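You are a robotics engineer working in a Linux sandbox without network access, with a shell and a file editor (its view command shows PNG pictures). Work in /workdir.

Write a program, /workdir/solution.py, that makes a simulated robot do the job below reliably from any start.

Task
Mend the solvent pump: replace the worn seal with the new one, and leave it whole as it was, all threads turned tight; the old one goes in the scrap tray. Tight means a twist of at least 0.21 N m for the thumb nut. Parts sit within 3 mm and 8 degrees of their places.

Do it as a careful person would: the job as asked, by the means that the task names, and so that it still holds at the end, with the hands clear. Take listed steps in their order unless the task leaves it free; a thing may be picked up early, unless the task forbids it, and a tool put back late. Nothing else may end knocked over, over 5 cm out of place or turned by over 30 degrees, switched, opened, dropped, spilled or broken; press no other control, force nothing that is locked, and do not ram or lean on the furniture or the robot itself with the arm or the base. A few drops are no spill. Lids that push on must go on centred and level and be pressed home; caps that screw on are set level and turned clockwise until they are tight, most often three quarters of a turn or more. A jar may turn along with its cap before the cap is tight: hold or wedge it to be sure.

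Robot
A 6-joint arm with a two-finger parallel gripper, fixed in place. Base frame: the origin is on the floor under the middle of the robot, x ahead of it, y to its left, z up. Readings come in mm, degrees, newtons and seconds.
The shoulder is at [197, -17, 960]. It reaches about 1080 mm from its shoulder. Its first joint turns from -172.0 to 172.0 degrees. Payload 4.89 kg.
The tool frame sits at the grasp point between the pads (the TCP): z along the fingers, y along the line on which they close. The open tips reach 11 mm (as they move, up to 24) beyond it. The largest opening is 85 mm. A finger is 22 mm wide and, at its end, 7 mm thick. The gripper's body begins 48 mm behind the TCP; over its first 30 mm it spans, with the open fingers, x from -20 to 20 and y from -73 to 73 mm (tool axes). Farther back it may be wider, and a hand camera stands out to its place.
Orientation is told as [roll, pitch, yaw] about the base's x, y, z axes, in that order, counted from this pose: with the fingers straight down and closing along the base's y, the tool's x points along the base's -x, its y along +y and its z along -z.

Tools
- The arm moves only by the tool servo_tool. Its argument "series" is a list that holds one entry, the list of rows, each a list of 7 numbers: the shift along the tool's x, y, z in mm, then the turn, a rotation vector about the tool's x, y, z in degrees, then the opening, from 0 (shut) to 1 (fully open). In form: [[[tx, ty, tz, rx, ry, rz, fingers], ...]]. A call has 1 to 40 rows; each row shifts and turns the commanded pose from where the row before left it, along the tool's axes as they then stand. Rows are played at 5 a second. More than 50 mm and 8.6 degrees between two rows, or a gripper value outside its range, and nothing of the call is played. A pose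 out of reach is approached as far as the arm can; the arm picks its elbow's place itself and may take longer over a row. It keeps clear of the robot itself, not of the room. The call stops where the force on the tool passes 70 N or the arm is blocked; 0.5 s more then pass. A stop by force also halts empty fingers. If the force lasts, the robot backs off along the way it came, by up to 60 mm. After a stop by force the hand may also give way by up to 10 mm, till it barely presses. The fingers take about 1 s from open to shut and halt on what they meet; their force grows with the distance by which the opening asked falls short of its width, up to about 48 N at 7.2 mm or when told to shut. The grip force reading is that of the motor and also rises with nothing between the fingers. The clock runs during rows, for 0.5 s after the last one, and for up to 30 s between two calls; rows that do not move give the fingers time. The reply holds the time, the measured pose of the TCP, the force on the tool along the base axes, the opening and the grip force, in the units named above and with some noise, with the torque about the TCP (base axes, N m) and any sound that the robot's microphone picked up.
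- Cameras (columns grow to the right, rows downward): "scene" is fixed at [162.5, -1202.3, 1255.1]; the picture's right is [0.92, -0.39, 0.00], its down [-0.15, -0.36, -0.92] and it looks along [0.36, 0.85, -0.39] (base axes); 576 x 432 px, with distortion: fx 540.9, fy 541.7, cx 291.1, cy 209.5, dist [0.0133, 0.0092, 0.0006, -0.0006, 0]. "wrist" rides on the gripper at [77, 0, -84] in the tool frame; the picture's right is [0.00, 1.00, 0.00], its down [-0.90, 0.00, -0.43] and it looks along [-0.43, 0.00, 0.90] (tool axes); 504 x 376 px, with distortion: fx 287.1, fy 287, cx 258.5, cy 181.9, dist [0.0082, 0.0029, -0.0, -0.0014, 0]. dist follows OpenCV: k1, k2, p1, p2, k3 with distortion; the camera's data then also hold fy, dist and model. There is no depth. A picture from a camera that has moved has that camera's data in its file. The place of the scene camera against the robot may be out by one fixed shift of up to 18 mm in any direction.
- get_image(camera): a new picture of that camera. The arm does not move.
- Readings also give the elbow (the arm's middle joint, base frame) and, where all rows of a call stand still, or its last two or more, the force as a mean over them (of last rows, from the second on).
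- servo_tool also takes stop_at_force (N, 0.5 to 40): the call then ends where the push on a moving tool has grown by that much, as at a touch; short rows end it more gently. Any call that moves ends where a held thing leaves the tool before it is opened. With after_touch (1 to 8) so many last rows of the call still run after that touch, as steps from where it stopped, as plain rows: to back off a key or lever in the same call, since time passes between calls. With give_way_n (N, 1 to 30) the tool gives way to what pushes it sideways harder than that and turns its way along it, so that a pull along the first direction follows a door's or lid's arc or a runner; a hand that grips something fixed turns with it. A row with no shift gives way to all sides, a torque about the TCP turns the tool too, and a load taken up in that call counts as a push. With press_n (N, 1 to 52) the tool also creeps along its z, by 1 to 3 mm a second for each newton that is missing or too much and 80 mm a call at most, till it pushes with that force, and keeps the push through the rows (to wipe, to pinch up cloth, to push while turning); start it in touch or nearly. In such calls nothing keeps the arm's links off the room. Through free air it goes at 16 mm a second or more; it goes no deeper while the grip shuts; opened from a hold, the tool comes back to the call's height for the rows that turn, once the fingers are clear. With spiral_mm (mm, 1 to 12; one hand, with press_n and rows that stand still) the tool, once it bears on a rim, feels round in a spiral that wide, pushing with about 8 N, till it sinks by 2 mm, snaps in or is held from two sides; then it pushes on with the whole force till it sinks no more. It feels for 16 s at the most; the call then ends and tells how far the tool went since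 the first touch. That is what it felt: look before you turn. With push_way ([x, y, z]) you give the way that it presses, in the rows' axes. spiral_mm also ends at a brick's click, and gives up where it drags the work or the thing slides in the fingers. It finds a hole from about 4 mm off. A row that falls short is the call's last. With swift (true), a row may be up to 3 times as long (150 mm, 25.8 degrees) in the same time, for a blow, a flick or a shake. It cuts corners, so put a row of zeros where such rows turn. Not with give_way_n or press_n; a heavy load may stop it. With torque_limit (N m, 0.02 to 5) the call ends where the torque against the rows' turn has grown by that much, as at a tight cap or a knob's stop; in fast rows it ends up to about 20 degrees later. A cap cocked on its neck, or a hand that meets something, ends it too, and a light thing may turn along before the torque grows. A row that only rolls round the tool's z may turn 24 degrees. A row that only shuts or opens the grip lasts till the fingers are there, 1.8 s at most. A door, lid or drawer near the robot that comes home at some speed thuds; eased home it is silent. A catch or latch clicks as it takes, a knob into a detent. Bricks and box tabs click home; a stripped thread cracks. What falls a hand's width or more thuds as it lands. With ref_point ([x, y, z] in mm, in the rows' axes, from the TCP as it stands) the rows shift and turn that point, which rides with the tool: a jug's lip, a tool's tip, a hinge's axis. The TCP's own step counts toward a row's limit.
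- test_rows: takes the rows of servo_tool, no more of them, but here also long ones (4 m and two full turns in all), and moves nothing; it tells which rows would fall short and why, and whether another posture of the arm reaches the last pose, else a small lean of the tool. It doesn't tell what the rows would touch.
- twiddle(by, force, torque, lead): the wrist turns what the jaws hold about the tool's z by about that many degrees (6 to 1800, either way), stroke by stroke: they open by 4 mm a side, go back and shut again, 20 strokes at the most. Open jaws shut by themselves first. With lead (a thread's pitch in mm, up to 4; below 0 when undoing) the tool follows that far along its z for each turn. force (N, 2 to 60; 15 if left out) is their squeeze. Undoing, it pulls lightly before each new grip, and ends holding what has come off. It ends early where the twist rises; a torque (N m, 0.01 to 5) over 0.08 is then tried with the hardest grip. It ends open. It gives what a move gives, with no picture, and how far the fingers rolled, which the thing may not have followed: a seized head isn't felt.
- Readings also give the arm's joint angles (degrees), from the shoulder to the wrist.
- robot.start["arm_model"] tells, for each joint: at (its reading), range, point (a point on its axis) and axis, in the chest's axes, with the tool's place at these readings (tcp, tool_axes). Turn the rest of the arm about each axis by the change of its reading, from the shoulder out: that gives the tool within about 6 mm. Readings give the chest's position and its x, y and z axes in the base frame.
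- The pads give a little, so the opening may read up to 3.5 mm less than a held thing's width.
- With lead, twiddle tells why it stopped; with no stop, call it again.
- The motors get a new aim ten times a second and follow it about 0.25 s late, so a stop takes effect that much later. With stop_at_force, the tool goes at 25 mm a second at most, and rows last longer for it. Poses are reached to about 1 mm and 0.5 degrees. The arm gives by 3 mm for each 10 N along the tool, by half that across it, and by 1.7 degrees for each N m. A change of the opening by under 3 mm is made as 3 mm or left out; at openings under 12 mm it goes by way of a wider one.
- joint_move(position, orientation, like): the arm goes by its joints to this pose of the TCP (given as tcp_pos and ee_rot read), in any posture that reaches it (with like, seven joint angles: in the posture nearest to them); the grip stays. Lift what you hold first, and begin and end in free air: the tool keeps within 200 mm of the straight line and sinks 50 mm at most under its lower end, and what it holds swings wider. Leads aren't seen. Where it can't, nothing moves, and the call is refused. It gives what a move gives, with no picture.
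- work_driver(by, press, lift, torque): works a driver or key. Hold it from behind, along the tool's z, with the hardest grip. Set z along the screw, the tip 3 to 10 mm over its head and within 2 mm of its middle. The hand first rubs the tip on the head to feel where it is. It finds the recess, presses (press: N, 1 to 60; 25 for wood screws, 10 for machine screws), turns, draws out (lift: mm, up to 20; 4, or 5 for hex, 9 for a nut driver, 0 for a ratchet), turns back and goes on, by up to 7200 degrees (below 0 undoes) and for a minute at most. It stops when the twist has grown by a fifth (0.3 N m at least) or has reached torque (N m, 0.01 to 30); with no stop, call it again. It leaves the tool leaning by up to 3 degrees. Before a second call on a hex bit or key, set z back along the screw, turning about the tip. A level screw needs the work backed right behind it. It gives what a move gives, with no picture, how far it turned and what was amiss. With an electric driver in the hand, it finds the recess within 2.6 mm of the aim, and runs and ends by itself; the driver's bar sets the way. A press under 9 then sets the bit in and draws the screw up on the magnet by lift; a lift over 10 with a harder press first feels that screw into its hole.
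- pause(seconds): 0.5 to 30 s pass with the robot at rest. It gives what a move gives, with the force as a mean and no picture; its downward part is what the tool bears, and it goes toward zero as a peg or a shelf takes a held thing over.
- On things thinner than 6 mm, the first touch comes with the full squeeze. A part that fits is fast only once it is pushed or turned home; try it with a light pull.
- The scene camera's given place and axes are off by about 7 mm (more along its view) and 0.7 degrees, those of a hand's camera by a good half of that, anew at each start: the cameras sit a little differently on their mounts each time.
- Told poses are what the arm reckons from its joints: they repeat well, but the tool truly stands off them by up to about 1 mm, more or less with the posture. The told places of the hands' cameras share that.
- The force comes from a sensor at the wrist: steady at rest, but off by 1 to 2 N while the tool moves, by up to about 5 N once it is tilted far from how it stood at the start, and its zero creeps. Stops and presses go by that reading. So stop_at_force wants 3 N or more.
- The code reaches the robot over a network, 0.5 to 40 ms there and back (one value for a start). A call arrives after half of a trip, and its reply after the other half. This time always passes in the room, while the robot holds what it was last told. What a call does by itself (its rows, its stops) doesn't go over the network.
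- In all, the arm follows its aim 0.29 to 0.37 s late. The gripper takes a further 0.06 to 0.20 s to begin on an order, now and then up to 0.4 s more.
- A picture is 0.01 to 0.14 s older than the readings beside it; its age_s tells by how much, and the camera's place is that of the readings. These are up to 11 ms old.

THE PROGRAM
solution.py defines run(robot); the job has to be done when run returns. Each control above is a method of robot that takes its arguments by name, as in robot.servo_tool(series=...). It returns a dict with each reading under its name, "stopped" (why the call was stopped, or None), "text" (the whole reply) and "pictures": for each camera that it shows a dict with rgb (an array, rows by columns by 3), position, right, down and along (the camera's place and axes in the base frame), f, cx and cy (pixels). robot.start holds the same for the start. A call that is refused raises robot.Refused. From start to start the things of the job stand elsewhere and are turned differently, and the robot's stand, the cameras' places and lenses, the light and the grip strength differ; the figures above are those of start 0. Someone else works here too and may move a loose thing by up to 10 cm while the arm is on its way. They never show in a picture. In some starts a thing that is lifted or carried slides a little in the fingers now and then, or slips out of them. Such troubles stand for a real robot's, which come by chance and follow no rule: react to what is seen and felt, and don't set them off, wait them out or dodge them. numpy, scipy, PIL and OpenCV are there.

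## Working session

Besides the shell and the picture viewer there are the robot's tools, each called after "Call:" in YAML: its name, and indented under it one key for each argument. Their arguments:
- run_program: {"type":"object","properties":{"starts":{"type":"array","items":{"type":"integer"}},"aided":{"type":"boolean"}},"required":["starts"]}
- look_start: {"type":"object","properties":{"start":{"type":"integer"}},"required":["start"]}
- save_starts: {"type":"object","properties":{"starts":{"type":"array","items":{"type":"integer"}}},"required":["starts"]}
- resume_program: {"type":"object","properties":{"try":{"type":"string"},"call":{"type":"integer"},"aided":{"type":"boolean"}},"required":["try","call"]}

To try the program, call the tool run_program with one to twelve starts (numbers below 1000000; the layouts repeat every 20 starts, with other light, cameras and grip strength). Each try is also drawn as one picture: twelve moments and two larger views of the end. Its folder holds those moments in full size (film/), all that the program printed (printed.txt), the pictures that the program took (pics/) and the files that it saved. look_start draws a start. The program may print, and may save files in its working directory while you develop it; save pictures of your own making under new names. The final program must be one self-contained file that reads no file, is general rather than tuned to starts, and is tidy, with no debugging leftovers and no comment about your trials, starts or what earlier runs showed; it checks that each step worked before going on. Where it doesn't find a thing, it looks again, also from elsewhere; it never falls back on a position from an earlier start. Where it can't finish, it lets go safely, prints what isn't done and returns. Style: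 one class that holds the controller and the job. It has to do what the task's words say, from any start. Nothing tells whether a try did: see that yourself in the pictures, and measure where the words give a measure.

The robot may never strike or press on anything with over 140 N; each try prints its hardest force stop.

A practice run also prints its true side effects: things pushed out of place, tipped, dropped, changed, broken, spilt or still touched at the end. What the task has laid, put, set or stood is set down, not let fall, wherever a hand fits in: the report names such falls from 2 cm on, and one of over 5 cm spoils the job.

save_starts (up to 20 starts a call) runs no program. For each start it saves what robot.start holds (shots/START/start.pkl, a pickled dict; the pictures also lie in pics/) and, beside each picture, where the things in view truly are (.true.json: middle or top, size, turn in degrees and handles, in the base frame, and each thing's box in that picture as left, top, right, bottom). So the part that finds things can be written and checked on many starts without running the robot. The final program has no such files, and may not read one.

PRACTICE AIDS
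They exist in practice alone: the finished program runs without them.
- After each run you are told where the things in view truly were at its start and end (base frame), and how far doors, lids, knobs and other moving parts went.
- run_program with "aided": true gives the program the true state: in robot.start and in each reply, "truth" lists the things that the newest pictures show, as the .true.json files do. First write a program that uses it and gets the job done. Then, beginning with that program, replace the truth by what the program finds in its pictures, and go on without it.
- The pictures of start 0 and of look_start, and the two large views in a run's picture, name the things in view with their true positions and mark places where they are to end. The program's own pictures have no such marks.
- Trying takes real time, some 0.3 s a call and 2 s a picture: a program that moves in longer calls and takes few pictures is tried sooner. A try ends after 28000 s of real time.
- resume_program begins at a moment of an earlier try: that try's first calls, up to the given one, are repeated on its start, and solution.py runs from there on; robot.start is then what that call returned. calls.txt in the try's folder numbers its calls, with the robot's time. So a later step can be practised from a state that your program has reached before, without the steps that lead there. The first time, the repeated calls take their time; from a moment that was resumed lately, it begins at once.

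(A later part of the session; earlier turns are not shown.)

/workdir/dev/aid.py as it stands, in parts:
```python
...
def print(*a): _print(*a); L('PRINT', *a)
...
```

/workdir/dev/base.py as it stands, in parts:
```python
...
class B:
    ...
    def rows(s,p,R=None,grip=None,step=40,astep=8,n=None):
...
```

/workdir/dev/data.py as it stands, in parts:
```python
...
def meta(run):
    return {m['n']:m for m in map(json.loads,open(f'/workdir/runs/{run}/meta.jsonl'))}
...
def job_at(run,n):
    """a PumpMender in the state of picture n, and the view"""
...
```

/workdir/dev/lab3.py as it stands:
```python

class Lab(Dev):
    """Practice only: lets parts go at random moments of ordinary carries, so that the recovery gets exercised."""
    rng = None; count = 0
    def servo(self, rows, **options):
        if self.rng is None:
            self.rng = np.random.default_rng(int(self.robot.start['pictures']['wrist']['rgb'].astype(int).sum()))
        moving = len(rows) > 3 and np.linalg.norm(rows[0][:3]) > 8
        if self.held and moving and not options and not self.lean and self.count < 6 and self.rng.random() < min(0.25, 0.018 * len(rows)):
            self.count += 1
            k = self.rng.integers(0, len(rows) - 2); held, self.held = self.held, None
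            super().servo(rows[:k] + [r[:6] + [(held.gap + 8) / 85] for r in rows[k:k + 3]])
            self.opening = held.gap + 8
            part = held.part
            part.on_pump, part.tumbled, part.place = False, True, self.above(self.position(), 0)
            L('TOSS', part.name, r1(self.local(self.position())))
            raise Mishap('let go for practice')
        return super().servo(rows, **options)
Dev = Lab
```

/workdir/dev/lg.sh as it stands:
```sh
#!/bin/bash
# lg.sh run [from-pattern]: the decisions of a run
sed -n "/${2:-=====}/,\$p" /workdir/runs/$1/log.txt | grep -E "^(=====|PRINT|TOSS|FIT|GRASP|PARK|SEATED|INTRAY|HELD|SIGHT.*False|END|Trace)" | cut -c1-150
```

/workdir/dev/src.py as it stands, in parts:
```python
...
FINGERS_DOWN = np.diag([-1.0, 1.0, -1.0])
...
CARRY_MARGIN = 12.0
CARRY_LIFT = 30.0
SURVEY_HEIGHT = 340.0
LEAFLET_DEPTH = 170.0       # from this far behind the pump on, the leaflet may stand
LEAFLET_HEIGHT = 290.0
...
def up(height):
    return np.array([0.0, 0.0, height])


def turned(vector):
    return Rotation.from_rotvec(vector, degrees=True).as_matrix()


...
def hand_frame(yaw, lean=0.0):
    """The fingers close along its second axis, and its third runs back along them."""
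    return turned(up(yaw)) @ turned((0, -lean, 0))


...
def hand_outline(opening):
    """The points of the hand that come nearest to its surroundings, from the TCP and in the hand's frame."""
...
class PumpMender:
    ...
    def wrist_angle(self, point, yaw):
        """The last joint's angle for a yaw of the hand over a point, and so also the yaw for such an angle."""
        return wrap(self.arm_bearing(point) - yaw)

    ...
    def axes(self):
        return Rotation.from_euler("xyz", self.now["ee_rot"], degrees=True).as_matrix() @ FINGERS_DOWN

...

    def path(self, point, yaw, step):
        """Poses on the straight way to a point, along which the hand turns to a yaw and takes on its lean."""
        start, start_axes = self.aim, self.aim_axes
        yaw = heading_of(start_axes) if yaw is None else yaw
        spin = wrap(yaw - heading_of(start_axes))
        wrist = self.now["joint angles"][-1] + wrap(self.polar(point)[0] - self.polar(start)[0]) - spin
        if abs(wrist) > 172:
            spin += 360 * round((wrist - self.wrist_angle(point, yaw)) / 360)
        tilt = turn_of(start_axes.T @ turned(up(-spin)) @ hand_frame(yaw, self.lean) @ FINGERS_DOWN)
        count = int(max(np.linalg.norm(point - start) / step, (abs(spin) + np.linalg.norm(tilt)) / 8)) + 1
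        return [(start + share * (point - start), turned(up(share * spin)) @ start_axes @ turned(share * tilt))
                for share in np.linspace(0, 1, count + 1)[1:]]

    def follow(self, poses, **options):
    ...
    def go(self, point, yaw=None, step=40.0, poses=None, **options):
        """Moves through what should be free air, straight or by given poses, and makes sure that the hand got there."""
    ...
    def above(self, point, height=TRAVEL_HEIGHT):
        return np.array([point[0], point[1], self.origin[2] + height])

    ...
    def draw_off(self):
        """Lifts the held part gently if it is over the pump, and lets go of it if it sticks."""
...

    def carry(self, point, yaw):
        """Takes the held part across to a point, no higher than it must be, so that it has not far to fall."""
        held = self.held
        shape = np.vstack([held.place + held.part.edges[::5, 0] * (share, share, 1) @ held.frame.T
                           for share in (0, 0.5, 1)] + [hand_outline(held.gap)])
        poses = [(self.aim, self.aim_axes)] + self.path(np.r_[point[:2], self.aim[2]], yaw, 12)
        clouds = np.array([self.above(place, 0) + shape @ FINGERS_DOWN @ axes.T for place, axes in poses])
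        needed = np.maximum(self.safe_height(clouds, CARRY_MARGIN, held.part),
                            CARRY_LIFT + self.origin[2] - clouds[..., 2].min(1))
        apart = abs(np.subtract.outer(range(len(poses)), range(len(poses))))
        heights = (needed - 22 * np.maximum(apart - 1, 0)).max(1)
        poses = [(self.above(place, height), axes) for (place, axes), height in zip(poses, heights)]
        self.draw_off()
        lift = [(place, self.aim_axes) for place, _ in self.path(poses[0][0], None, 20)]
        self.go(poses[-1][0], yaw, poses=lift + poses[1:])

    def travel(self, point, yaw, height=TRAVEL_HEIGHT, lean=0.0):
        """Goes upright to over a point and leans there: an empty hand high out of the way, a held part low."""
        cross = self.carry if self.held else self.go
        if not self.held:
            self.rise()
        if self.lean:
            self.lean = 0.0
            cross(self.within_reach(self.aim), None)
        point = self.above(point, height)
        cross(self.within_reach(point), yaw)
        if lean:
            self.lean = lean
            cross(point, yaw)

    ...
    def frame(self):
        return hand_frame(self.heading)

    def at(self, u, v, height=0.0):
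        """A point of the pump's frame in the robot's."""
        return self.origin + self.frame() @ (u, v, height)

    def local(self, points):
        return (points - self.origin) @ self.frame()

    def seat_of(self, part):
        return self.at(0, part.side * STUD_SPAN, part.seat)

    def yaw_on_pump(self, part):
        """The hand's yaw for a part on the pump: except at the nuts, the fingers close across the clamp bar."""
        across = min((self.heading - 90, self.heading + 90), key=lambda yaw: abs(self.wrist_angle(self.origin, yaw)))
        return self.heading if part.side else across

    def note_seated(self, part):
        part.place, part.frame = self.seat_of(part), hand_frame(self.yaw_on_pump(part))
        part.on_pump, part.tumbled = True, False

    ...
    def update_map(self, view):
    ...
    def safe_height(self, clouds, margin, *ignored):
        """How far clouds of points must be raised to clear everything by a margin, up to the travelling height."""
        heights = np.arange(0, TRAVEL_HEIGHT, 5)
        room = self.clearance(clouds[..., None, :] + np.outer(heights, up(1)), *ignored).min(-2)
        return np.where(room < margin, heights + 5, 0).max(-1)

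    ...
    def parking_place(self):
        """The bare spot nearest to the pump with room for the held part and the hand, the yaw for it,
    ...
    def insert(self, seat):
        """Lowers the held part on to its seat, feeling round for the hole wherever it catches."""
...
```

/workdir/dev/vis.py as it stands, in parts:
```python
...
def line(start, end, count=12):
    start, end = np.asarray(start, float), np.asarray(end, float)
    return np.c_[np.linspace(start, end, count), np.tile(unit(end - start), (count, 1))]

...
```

Call:
run_program:
  starts: [140,142,143,144,146,149,151,152,155,158]
  aided: true

```text
start 140: the program ran to its end; ended at 637 s after 271 calls; force stops 0; side effects: none; picture: runs/020_start140/film.png
truly, at the start (base frame, mm): new seal middle [492.0, -202.0, 746.0], turned -154.0 degrees; pump head middle [515.0, -400.0, 831.0], turned -90.0 degrees; clamp bar middle [515.0, -400.0, 846.0], turned -90.0 degrees; thumb nut middle [515.0, -353.0, 860.0], turned -90.0 degrees; thumb nut middle [515.0, -447.0, 860.0], turned -90.0 degrees; scrap top [624.0, -678.0, 744.0], turned -101.0 degrees
truly, at the end (base frame, mm): pump head middle [515.0, -400.0, 831.0], turned -90.0 degrees; clamp bar middle [515.0, -400.0, 846.0], turned -90.0 degrees; thumb nut middle [515.0, -353.0, 860.0], turned 17.0 degrees; thumb nut middle [515.0, -447.0, 860.0], turned 44.0 degrees; worn seal middle [622.0, -679.0, 750.0], turned -51.0 degrees; scrap top [624.0, -678.0, 744.0], turned -101.0 degrees; pump leaflet middle [771.0, -374.0, 873.0], turned -95.0 degrees
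The pump is mended.

start 142: the program ran to its end; ended at 657 s after 294 calls; force stops 0; side effects: none; picture: runs/020_start142/film.png
truly, at the start (base frame, mm): new seal middle [447.0, -232.0, 746.0], turned -41.0 degrees; pump head middle [515.0, -450.0, 831.0], turned -90.0 degrees; clamp bar middle [515.0, -450.0, 846.0], turned -90.0 degrees; thumb nut middle [515.0, -403.0, 860.0], turned -90.0 degrees; thumb nut middle [515.0, -497.0, 860.0], turned -90.0 degrees; pump leaflet middle [759.0, -356.0, 873.0], turned -77.0 degrees
truly, at the end (base frame, mm): pump head middle [515.0, -450.0, 831.0], turned -85.0 degrees; clamp bar middle [515.0, -451.0, 846.0], turned -90.0 degrees; thumb nut middle [515.0, -403.0, 860.0], turned 46.0 degrees; thumb nut middle [515.0, -497.0, 860.0], turned 1.0 degrees; worn seal middle [736.0, -694.0, 750.0], turned -45.0 degrees; pump leaflet middle [759.0, -356.0, 873.0], turned -77.0 degrees
Setback: the clamp bar slipped out of the fingers.
The pump is mended.

start 143: the program ran to its end; ended at 623 s after 277 calls; force stops 0; side effects: none; picture: runs/020_start143/film.png
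truly, at the start (base frame, mm): new seal middle [204.0, 779.0, 746.0], turned 86.0 degrees; pump head middle [187.0, 682.0, 831.0], turned -45.0 degrees; clamp bar middle [187.0, 682.0, 846.0], turned -45.0 degrees; thumb nut middle [154.0, 716.0, 860.0], turned -45.0 degrees; thumb nut middle [221.0, 649.0, 860.0], turned -45.0 degrees; scrap top [374.0, 507.0, 744.0], turned -67.0 degrees
truly, at the end (base frame, mm): pump head middle [187.0, 683.0, 831.0], turned -44.0 degrees; clamp bar middle [187.0, 682.0, 846.0], turned -45.0 degrees; thumb nut middle [154.0, 716.0, 860.0], turned 61.0 degrees; thumb nut middle [221.0, 649.0, 860.0], turned 103.0 degrees; worn seal middle [373.0, 507.0, 750.0], turned -135.0 degrees; scrap top [374.0, 507.0, 744.0], turned -67.0 degrees; pump leaflet middle [472.0, 902.0, 873.0], turned -64.0 degrees
The pump is mended.

start 144: the program ran to its end; ended at 614 s after 268 calls; force stops 0; side effects: none; picture: runs/020_start144/film.png
truly, at the start (base frame, mm): new seal middle [688.0, -153.0, 746.0], turned 163.0 degrees; pump head middle [615.0, -250.0, 831.0], turned -90.0 degrees; clamp bar middle [615.0, -250.0, 846.0], turned -90.0 degrees; thumb nut middle [615.0, -203.0, 860.0], turned -90.0 degrees; thumb nut middle [615.0, -297.0, 860.0], turned -90.0 degrees; scrap top [617.0, -485.0, 744.0], turned -115.0 degrees; scrap tray middle [617.0, -485.0, 752.0], turned -115.0 degrees
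truly, at the end (base frame, mm): pump head middle [615.0, -251.0, 831.0], turned -90.0 degrees; clamp bar middle [615.0, -250.0, 846.0], turned -91.0 degrees; thumb nut middle [615.0, -203.0, 860.0], turned 17.0 degrees; thumb nut middle [615.0, -297.0, 860.0], turned 21.0 degrees; worn seal middle [618.0, -484.0, 750.0], turned 0.0 degrees; scrap top [617.0, -485.0, 744.0], turned -115.0 degrees; scrap tray middle [617.0, -485.0, 752.0], turned -115.0 degrees
The pump is mended.

start 146: the program ran to its end; ended at 618 s after 264 calls; force stops 0; side effects: none; picture: runs/020_start146/film.png
truly, at the start (base frame, mm): new seal middle [615.0, -161.0, 746.0], turned 149.0 degrees; pump head middle [515.0, -300.0, 831.0], turned -90.0 degrees; clamp bar middle [515.0, -300.0, 846.0], turned -90.0 degrees; thumb nut middle [515.0, -253.0, 860.0], turned -90.0 degrees; thumb nut middle [515.0, -347.0, 860.0], turned -90.0 degrees; scrap top [573.0, -487.0, 744.0], turned -81.0 degrees; scrap tray middle [573.0, -487.0, 752.0], turned -81.0 degrees; pump leaflet middle [794.0, -267.0, 873.0], turned -88.0 degrees
truly, at the end (base frame, mm): pump head middle [515.0, -300.0, 831.0], turned -90.0 degrees; clamp bar middle [515.0, -300.0, 846.0], turned -90.0 degrees; thumb nut middle [515.0, -253.0, 860.0], turned 95.0 degrees; thumb nut middle [515.0, -347.0, 860.0], turned 43.0 degrees; worn seal middle [572.0, -487.0, 750.0], turned 0.0 degrees; scrap top [573.0, -487.0, 744.0], turned -81.0 degrees; pump leaflet middle [794.0, -267.0, 873.0], turned -88.0 degrees; scrap tray middle [573.0, -487.0, 752.0], turned -81.0 degrees
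The pump is mended.

start 149: the program ran to its end; ended at 608 s after 260 calls; force stops 0; side effects: none; picture: runs/020_start149/film.png
truly, at the start (base frame, mm): new seal middle [577.0, -284.0, 746.0], turned 5.0 degrees; pump head middle [615.0, -400.0, 831.0], turned -90.0 degrees; clamp bar middle [615.0, -400.0, 846.0], turned -90.0 degrees; thumb nut middle [615.0, -353.0, 860.0], turned -90.0 degrees; thumb nut middle [615.0, -447.0, 860.0], turned -90.0 degrees
truly, at the end (base frame, mm): pump head middle [614.0, -400.0, 831.0], turned -90.0 degrees; clamp bar middle [615.0, -400.0, 846.0], turned -90.0 degrees; thumb nut middle [615.0, -353.0, 860.0], turned 48.0 degrees; thumb nut middle [615.0, -447.0, 860.0], turned 50.0 degrees; worn seal middle [690.0, -600.0, 750.0], turned 1.0 degrees; scrap top [690.0, -600.0, 744.0], turned -123.0 degrees; pump leaflet middle [941.0, -391.0, 873.0], turned -82.0 degrees; scrap tray middle [690.0, -600.0, 752.0], turned -123.0 degrees
The pump is mended.

start 151: the program ran to its end; ended at 620 s after 265 calls; force stops 0; side effects: none; picture: runs/020_start151/film.png
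truly, at the start (base frame, mm): new seal middle [511.0, -234.0, 746.0], turned 77.0 degrees; pump head middle [415.0, -300.0, 831.0], turned -90.0 degrees; clamp bar middle [415.0, -300.0, 846.0], turned -90.0 degrees; thumb nut middle [415.0, -253.0, 860.0], turned -90.0 degrees; thumb nut middle [415.0, -347.0, 860.0], turned -90.0 degrees; scrap top [522.0, -586.0, 744.0], turned -101.0 degrees
truly, at the end (base frame, mm): pump head middle [415.0, -300.0, 831.0], turned -90.0 degrees; clamp bar middle [415.0, -300.0, 846.0], turned -89.0 degrees; thumb nut middle [415.0, -253.0, 860.0], turned 54.0 degrees; thumb nut middle [415.0, -347.0, 860.0], turned 0.0 degrees; worn seal middle [520.0, -586.0, 750.0], turned 0.0 degrees; scrap top [522.0, -586.0, 744.0], turned -101.0 degrees
Setback: the left thumb nut is no longer where it was.
The pump is mended.

start 152: the program ran to its end; ended at 688 s after 299 calls; force stops 0; side effects: none; picture: runs/020_start152/film.png
truly, at the start (base frame, mm): new seal middle [602.0, -287.0, 746.0], turned -74.0 degrees; pump head middle [565.0, -450.0, 831.0], turned -90.0 degrees; clamp bar middle [565.0, -450.0, 846.0], turned -90.0 degrees; thumb nut middle [565.0, -403.0, 860.0], turned -90.0 degrees; thumb nut middle [565.0, -497.0, 860.0], turned -90.0 degrees; scrap top [623.0, -594.0, 744.0], turned -121.0 degrees
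truly, at the end (base frame, mm): pump head middle [565.0, -450.0, 831.0], turned -91.0 degrees; clamp bar middle [565.0, -451.0, 846.0], turned -90.0 degrees; thumb nut middle [565.0, -403.0, 860.0], turned 52.0 degrees; thumb nut middle [565.0, -497.0, 860.0], turned 76.0 degrees; worn seal middle [622.0, -594.0, 750.0], turned 0.0 degrees; scrap top [623.0, -594.0, 744.0], turned -122.0 degrees; scrap tray middle [623.0, -594.0, 752.0], turned -122.0 degrees; pump leaflet middle [924.0, -508.0, 873.0], turned -103.0 degrees
Setback: the clamp bar slipped out of the fingers.
The pump is mended.

start 155: the program ran to its end; ended at 720 s after 322 calls; force stops 0; side effects: none; picture: runs/020_start155/film.png
truly, at the start (base frame, mm): new seal middle [619.0, -129.0, 746.0], turned -29.0 degrees; pump head middle [465.0, -250.0, 831.0], turned -90.0 degrees; clamp bar middle [465.0, -250.0, 846.0], turned -90.0 degrees; thumb nut middle [465.0, -203.0, 860.0], turned -90.0 degrees; thumb nut middle [465.0, -297.0, 860.0], turned -90.0 degrees; scrap top [550.0, -403.0, 744.0], turned -94.0 degrees; scrap tray middle [550.0, -403.0, 752.0], turned -94.0 degrees
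truly, at the end (base frame, mm): pump head middle [465.0, -250.0, 831.0], turned -80.0 degrees; clamp bar middle [465.0, -250.0, 846.0], turned -90.0 degrees; thumb nut middle [465.0, -203.0, 860.0], turned 45.0 degrees; thumb nut middle [465.0, -297.0, 860.0], turned 48.0 degrees; worn seal middle [548.0, -404.0, 750.0], turned 0.0 degrees; scrap top [550.0, -403.0, 744.0], turned -94.0 degrees; scrap tray middle [550.0, -403.0, 752.0], turned -94.0 degrees; pump leaflet middle [778.0, -265.0, 873.0], turned -95.0 degrees
Setback: the clamp bar slipped out of the fingers.
Setback: the left thumb nut slipped out of the fingers.
The pump is mended.

start 158: the program ran to its end; ended at 632 s after 275 calls; force stops 0; side effects: none; picture: runs/020_start158/film.png
truly, at the start (base frame, mm): new seal middle [572.0, -97.0, 746.0], turned 118.0 degrees; pump head middle [615.0, -400.0, 831.0], turned -90.0 degrees; clamp bar middle [615.0, -400.0, 846.0], turned -90.0 degrees; thumb nut middle [615.0, -353.0, 860.0], turned -90.0 degrees; thumb nut middle [615.0, -447.0, 860.0], turned -90.0 degrees; scrap top [614.0, -600.0, 744.0], turned -79.0 degrees
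truly, at the end (base frame, mm): pump head middle [615.0, -400.0, 831.0], turned -90.0 degrees; clamp bar middle [615.0, -401.0, 846.0], turned -90.0 degrees; thumb nut middle [615.0, -353.0, 860.0], turned 47.0 degrees; thumb nut middle [615.0, -447.0, 860.0], turned 49.0 degrees; worn seal middle [615.0, -600.0, 750.0], turned -1.0 degrees; scrap top [614.0, -600.0, 744.0], turned -79.0 degrees; pump leaflet middle [926.0, -368.0, 873.0], turned -93.0 degrees; scrap tray middle [614.0, -600.0, 752.0], turned -79.0 degrees
The pump is mended.
```

```bash
cd /workdir; grep -E "CARRY|PARK" runs/020_start140/log.txt | cut -c1-190 | tr -d ','; echo; for s in 142 152 155; do grep -B2 -A1 "slipped out" runs/020_start$s/log.txt | cut -c1-170 | tr -d ','; dev/lg.sh 020_start$s | grep -E "FIT"; done;  grep -c press_n runs/020*/log.txt | tr '\n' ' ' | sed 's/runs.02._start//g; s/.log.txt//g'
```

```text
PARK right thumb nut [70.0 140.0 0.0] 120 0
CARRY right thumb nut to [70 139 57] [148 148 148 143 143 143 143 143 143 143 143 138 128 106 93 71 53 31]
PARK left thumb nut [70.0 -140.0 0.0] 90 0
CARRY left thumb nut to [69 -139 57] [147 147 147 142 137 142 142 142 142 142 142 122 122 100 78 56 34 30]
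PARK clamp bar [50.0 250.0 0.0] 330 0
CARRY clamp bar to [50 249 57] [148 148 148 148 148 148 148 148 148 138 116 94 72 58 68 68 68 68 68 46 30 30 30]
PARK pump head [10.0 -200.0 0.0] 270 0
CARRY pump head to [10 -200 69] [112 128 145 145 145 145 145 145 145 145 145 123 101 79 57 40 40 30 30 30]
CARRY worn seal to [101 -273 64] [109 122 144 144 144 144 144 144 144 122 100 78 69 69 74 74 74 74 74 52 39 39 39 39 39 39 39]
CARRY worn seal to [105 -278 56] [30 30]
CARRY new seal to [0 0 147] [15 30 30 30 30 30 34 56 78 100 122 144 144 144 144 144 144 144 122]
CARRY pump head to [0 0 184] [14 30 30 30 39 39 56 78 100 122 144 144 144 144 144 144 144 144 144]
CARRY clamp bar to [0 0 174] [14 30 30 30 36 58 68 68 68 63 63 72 94 116 138 148 148 148 148 148 148 148 148 148]
CARRY right thumb nut to [0 -47 174] [15 30 36 58 58 73 89 111 133 133 138 143 143 143 143 143 148 148 148]
CARRY left thumb nut to [0 47 174] [15 30 36 58 58 73 94 116 138 138 143 143 143 143 143 143 148 148 148]

CARRY clamp bar to [0 0 175] [15 30 37 59 78 100 122 144 144 144 144 144 149 149 149 149]
#163 servo 17  t 374.9 [544.0 -563.2 869.6] [-0.3 0.3 -153.8] j6 94.0 F [-1.3 -0.5 -0.3] Tz 0.0 gap 17.6 0.1 stopped in row 7: the held thing left the tool; the com
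PRINT Setback: the clamp bar slipped out of the fingers.
#164 servo 3  t 376.1 [543.9 -563.4 935.4] [0.0 -0.2 -153.8] j6 94.2 F [-1.1 -0.5 -0.1] Tz 0.0 gap 20.8 0.0 
FIT clamp bar reach 220 ('R', [33.2, -129.5, 0.0], 'tilt', 0, 'match', 0.99) true tilt 0 err 1.1
FIT clamp bar reach 40 ('R', [33.1, -129.0, 0.0], 'tilt', 0, 'match', 0.93) true tilt 0 err 1.0
CARRY clamp bar to [0 0 175] [14 30 30 30 31 53 58 58 58 73 73 77 99 121 143 148 148 148 148 148 148]
#164 servo 22  t 388.7 [694.9 -300.6 798.2] [0.3 0.2 -36.9] j6 0.5 F [-0.4 -0.2 0.1] Tz -0.01 gap 19.6 0.1 stopped in row 5: the held thing left the tool; the comma
PRINT Setback: the clamp bar slipped out of the fingers.
#165 servo 5  t 390.4 [694.4 -300.7 935.2] [0.2 0.2 -36.9] j6 0.5 F [0.0 0.3 0.0] Tz -0.03 gap 19.6 0.0 
FIT clamp bar reach 220 ('R', [149.4, 171.4, -0.0], 'tilt', 0, 'match', 0.96) true tilt 0 err 0.7
FIT clamp bar reach 40 ('R', [149.6, 171.4, -0.1], 'tilt', 0, 'match', 0.95) true tilt 0 err 0.9
CARRY clamp bar to [0 0 174] [15 30 30 30 30 30 36 58 58 68 73 73 73 72 94 116 138 143 148 148 148 148 148 148 148]
#161 servo 26  t 371.5 [552.8 -73.9 823.7] [0.2 -0.3 -67.8] j6 43.6 F [0.5 -0.5 -0.6] Tz -0.01 gap 19.5 0.0 stopped in row 9: the held thing left the tool; the comm
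PRINT Setback: the clamp bar slipped out of the fingers.
#162 servo 4  t 372.9 [552.3 -74.2 934.9] [-0.1 -0.1 -67.7] j6 43.6 F [1.0 0.6 0.5] Tz -0.01 gap 19.5 0.1 
--
CARRY left thumb nut to [0 47 174] [15 30 30 30 30 30 38 58 79 101 123 143 143 148 148 148]
#236 servo 17  t 541.8 [483.0 -127.2 853.9] [-0.1 -0.1 -0.9] j6 -33.5 F [-0.5 -0.4 -0.7] Tz -0.01 gap 21.4 0.1 stopped in row 10: the held thing left the tool; the 
PRINT Setback: the left thumb nut slipped out of the fingers.
#237 servo 4  t 543.2 [482.6 -127.3 934.2] [-0.1 0.0 -0.9] j6 -33.5 F [-0.3 0.1 -0.8] Tz 0.0 gap 21.4 0.1 
FIT clamp bar reach 220 ('R', [97.6, 200.0, -0.0], 'tilt', 0, 'match', 1.0) true tilt 0 err 1.4
FIT clamp bar reach 40 ('R', [98.0, 200.3, -0.1], 'tilt', 0, 'match', 0.93) true tilt 0 err 1.2
FIT left thumb nut reach 220 ('R', [24.9, 150.0, 0.0], 'tilt', 0, 'match', 1.0) true tilt 0 err 1.0
FIT left thumb nut reach 40 ('R', [25.3, 150.2, 0.0], 'tilt', 0, 'match', 0.95) true tilt 0 err 0.5
140:1 142:1 143:1 144:1 146:2 149:0 151:1 152:2 155:0 158:2 
```

```bash
cd /workdir && python - <<'E'
s=open('dev/src.py').read()
def rep(a,b,n=1):
    global s
    assert s.count(a)==n,(a,s.count(a))
    s=s.replace(a,b)
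def between(a,b,new):
    global s
    i=s.index(a); j=s.index(b,i); s=s[:i]+new+s[j:]
rep('''    def path(self, point, yaw, step):
        """Poses on the straight way to a point, along which the hand turns to a yaw and takes on its lean."""
''','''    def path(self, point, yaw, step, corners=()):
        """Poses on the way to a point, along which the hand turns to a yaw and takes on its lean."""
''')
rep('''        count = int(max(np.linalg.norm(point - start) / step, (abs(spin) + np.linalg.norm(tilt)) / 8)) + 1
        return [(start + share * (point - start), turned(up(share * spin)) @ start_axes @ turned(share * tilt))
                for share in np.linspace(0, 1, count + 1)[1:]]
''','''        line = np.array([start, *corners, point])
        lengths = np.r_[0, np.linalg.norm(np.diff(line, axis=0), axis=1).cumsum()]
        count = int(max(lengths[-1] / step, (abs(spin) + np.linalg.norm(tilt)) / 8)) + 1
        return [(np.array([np.interp(share * lengths[-1], lengths, axis) for axis in line.T]),
                 turned(up(share * spin)) @ start_axes @ turned(share * tilt))
                for share in np.linspace(0, 1, count + 1)[1:]]
''')
between('    def carry(self, point, yaw):','    def travel(','''    def low_path(self, point, yaw, corners):
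        """Poses from over the hand to over a point, at which the held part and the hand just clear everything."""
        held, level = self.held, self.local(self.aim)[2]
        shape = np.vstack([held.place + held.part.edges[::5, 0] * (share, share, 1) @ held.frame.T
                           for share in (0, 0.5, 1)] + [hand_outline(held.gap)])
        poses = [(self.aim, self.aim_axes)]
        poses += self.path(self.above(point, level), yaw, 16, [self.at(u, v, level) for u, v in corners])
        clouds = np.array([self.above(place, 0) + shape @ FINGERS_DOWN @ axes.T for place, axes in poses])
        needed = np.maximum(self.safe_height(clouds, CARRY_MARGIN, held.part),
                            CARRY_LIFT + self.origin[2] - clouds[..., 2].min(1))
        apart = abs(np.subtract.outer(range(len(poses)), range(len(poses))))
        heights = (needed - 25 * np.maximum(apart - 1, 0)).max(1)
        return [(self.above(place, height), axes) for (place, axes), height in zip(poses, heights)]

    def carry(self, point, yaw):
        """Takes the held part across to a point by the lowest of a few ways, so that it has not far to fall."""
        poses = min((self.low_path(point, yaw, corners) for corners in WAYS_ROUND_STUDS),
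                    key=lambda poses: sum(self.local(place)[2] ** 2 for place, _ in poses))
        self.draw_off()
        lift = [(place, self.aim_axes) for place, _ in self.path(poses[0][0], None, 20)]
        self.go(poses[-1][0], yaw, poses=lift + poses[1:])

''')
rep('''CARRY_LIFT = 30.0
''','''CARRY_LIFT = 30.0
WAYS_ROUND_STUDS = [(), [(62, 0)], [(62, -50)], [(62, 50)], [(0, -110)], [(0, 110)]]
''')
open('dev/src.py','w').write(s)
l=open('dev/lab3.py').read()
l=l.replace("moving = len(rows) > 3 and np.linalg.norm(rows[0][:3]) > 8","moving = len(rows) > 5").replace("min(0.25, 0.018 * len(rows))","min(0.5, 0.022 * len(rows))")
open('dev/lab3.py','w').write(l)
E
cat > /tmp/t18.py <<'E'
import sys,time; sys.path.insert(0,'/workdir/dev')
from data import *; from src import *
run='020_start140'; Ms=meta(run); m=None
for n,M in Ms.items():
    if M['step'].startswith('survey'):
        j,v,_=job_at(run,n); m=m or j; m.update_map(v); last=v
m.tray.place,m.tray.frame=np.array([624,-678,740.]),hand_frame(-11); m.new_seal.place=np.array([492,-202,740.])
for p in m.parts[:5]: m.note_seated(p)
for p in m.parts[:5]:
    yaw=m.yaw_on_pump(p); m.aim=m.seat_of(p)+up(p.hold); m.aim_axes=hand_frame(yaw)@FINGERS_DOWN; m.now['joint angles'][-1]=m.wrist_angle(m.aim,yaw)
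    m.held=SimpleNamespace(part=p,gap=2*p.radius,place=up(-p.hold),frame=np.eye(3)); p.on_pump=False
    t=time.time(); spot,y,_=m.parking_place(); t1=time.time()
    W=[m.low_path(spot,y,c) for c in WAYS_ROUND_STUDS]; c=[sum(m.local(q)[2]**2 for q,_ in w) for w in W]; k=np.argmin(c)
    print(p.name,m.local(spot).round(),f'{t1-t:.1f} {time.time()-t1:.1f}s',WAYS_ROUND_STUDS[k],[int(m.local(q)[2]-p.hold) for q,_ in W[k]],(np.array(c)/c[0]).round(2))
    p.place,p.frame=spot,hand_frame(y)
E
python /tmp/t18.py
```

```text
right thumb nut [  80. -140.    0.] 0.4 0.1s [(62, -50)] [147, 147, 147, 132, 107, 82, 57, 57, 32, 29, 29] [1.   1.31 0.97 1.82 1.06 3.81]
left thumb nut [ 80. 140.   0.] 0.2 0.1s [(62, 50)] [147, 147, 147, 132, 107, 82, 57, 57, 32, 29, 29] [1.   1.31 1.82 0.97 3.88 1.06]
clamp bar [ 60. 250.   0.] 0.2 0.2s [(62, 50)] [148, 148, 148, 148, 143, 133, 108, 83, 73, 73, 48, 29, 29, 29, 29, 29, 29, 29, 29] [1.   0.91 1.22 0.84 2.25 1.13]
pump head [  10. -160.    0.] 0.2 0.4s [(62, -50)] [144, 144, 144, 144, 134, 109, 89, 89, 89, 74, 59, 39, 39, 39] [1.   1.   0.92 1.67 1.   2.5 ]
worn seal [110.  80.   0.] 0.4 0.1s [(62, 0)] [98, 98, 98, 98, 73, 73, 73, 73, 73, 48, 29] [1.   0.76 1.35 1.   2.82 1.82]
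```

```bash
cd /workdir; ls; wc -l dev/*.py
```

```text
dev
pics
runs
shots
solution.py
start0
    75 dev/aid.py
    61 dev/base.py
    13 dev/crops.py
    23 dev/data.py
    13 dev/drops.py
    18 dev/e1.py
    18 dev/e2.py
    27 dev/e3.py
    45 dev/e4.py
    28 dev/e5.py
    52 dev/e6.py
    14 dev/e7.py
    22 dev/e8.py
    32 dev/lab1.py
    24 dev/lab2.py
    19 dev/lab3.py
    16 dev/mont.py
    39 dev/replay.py
    10 dev/show.py
  1216 dev/src.py
   811 dev/src_v1.py
   820 dev/src_v2.py
   919 dev/src_v3a.py
  1129 dev/src_v3b.py
  1141 dev/src_v3c.py
   151 dev/vis.py
  6736 total
```

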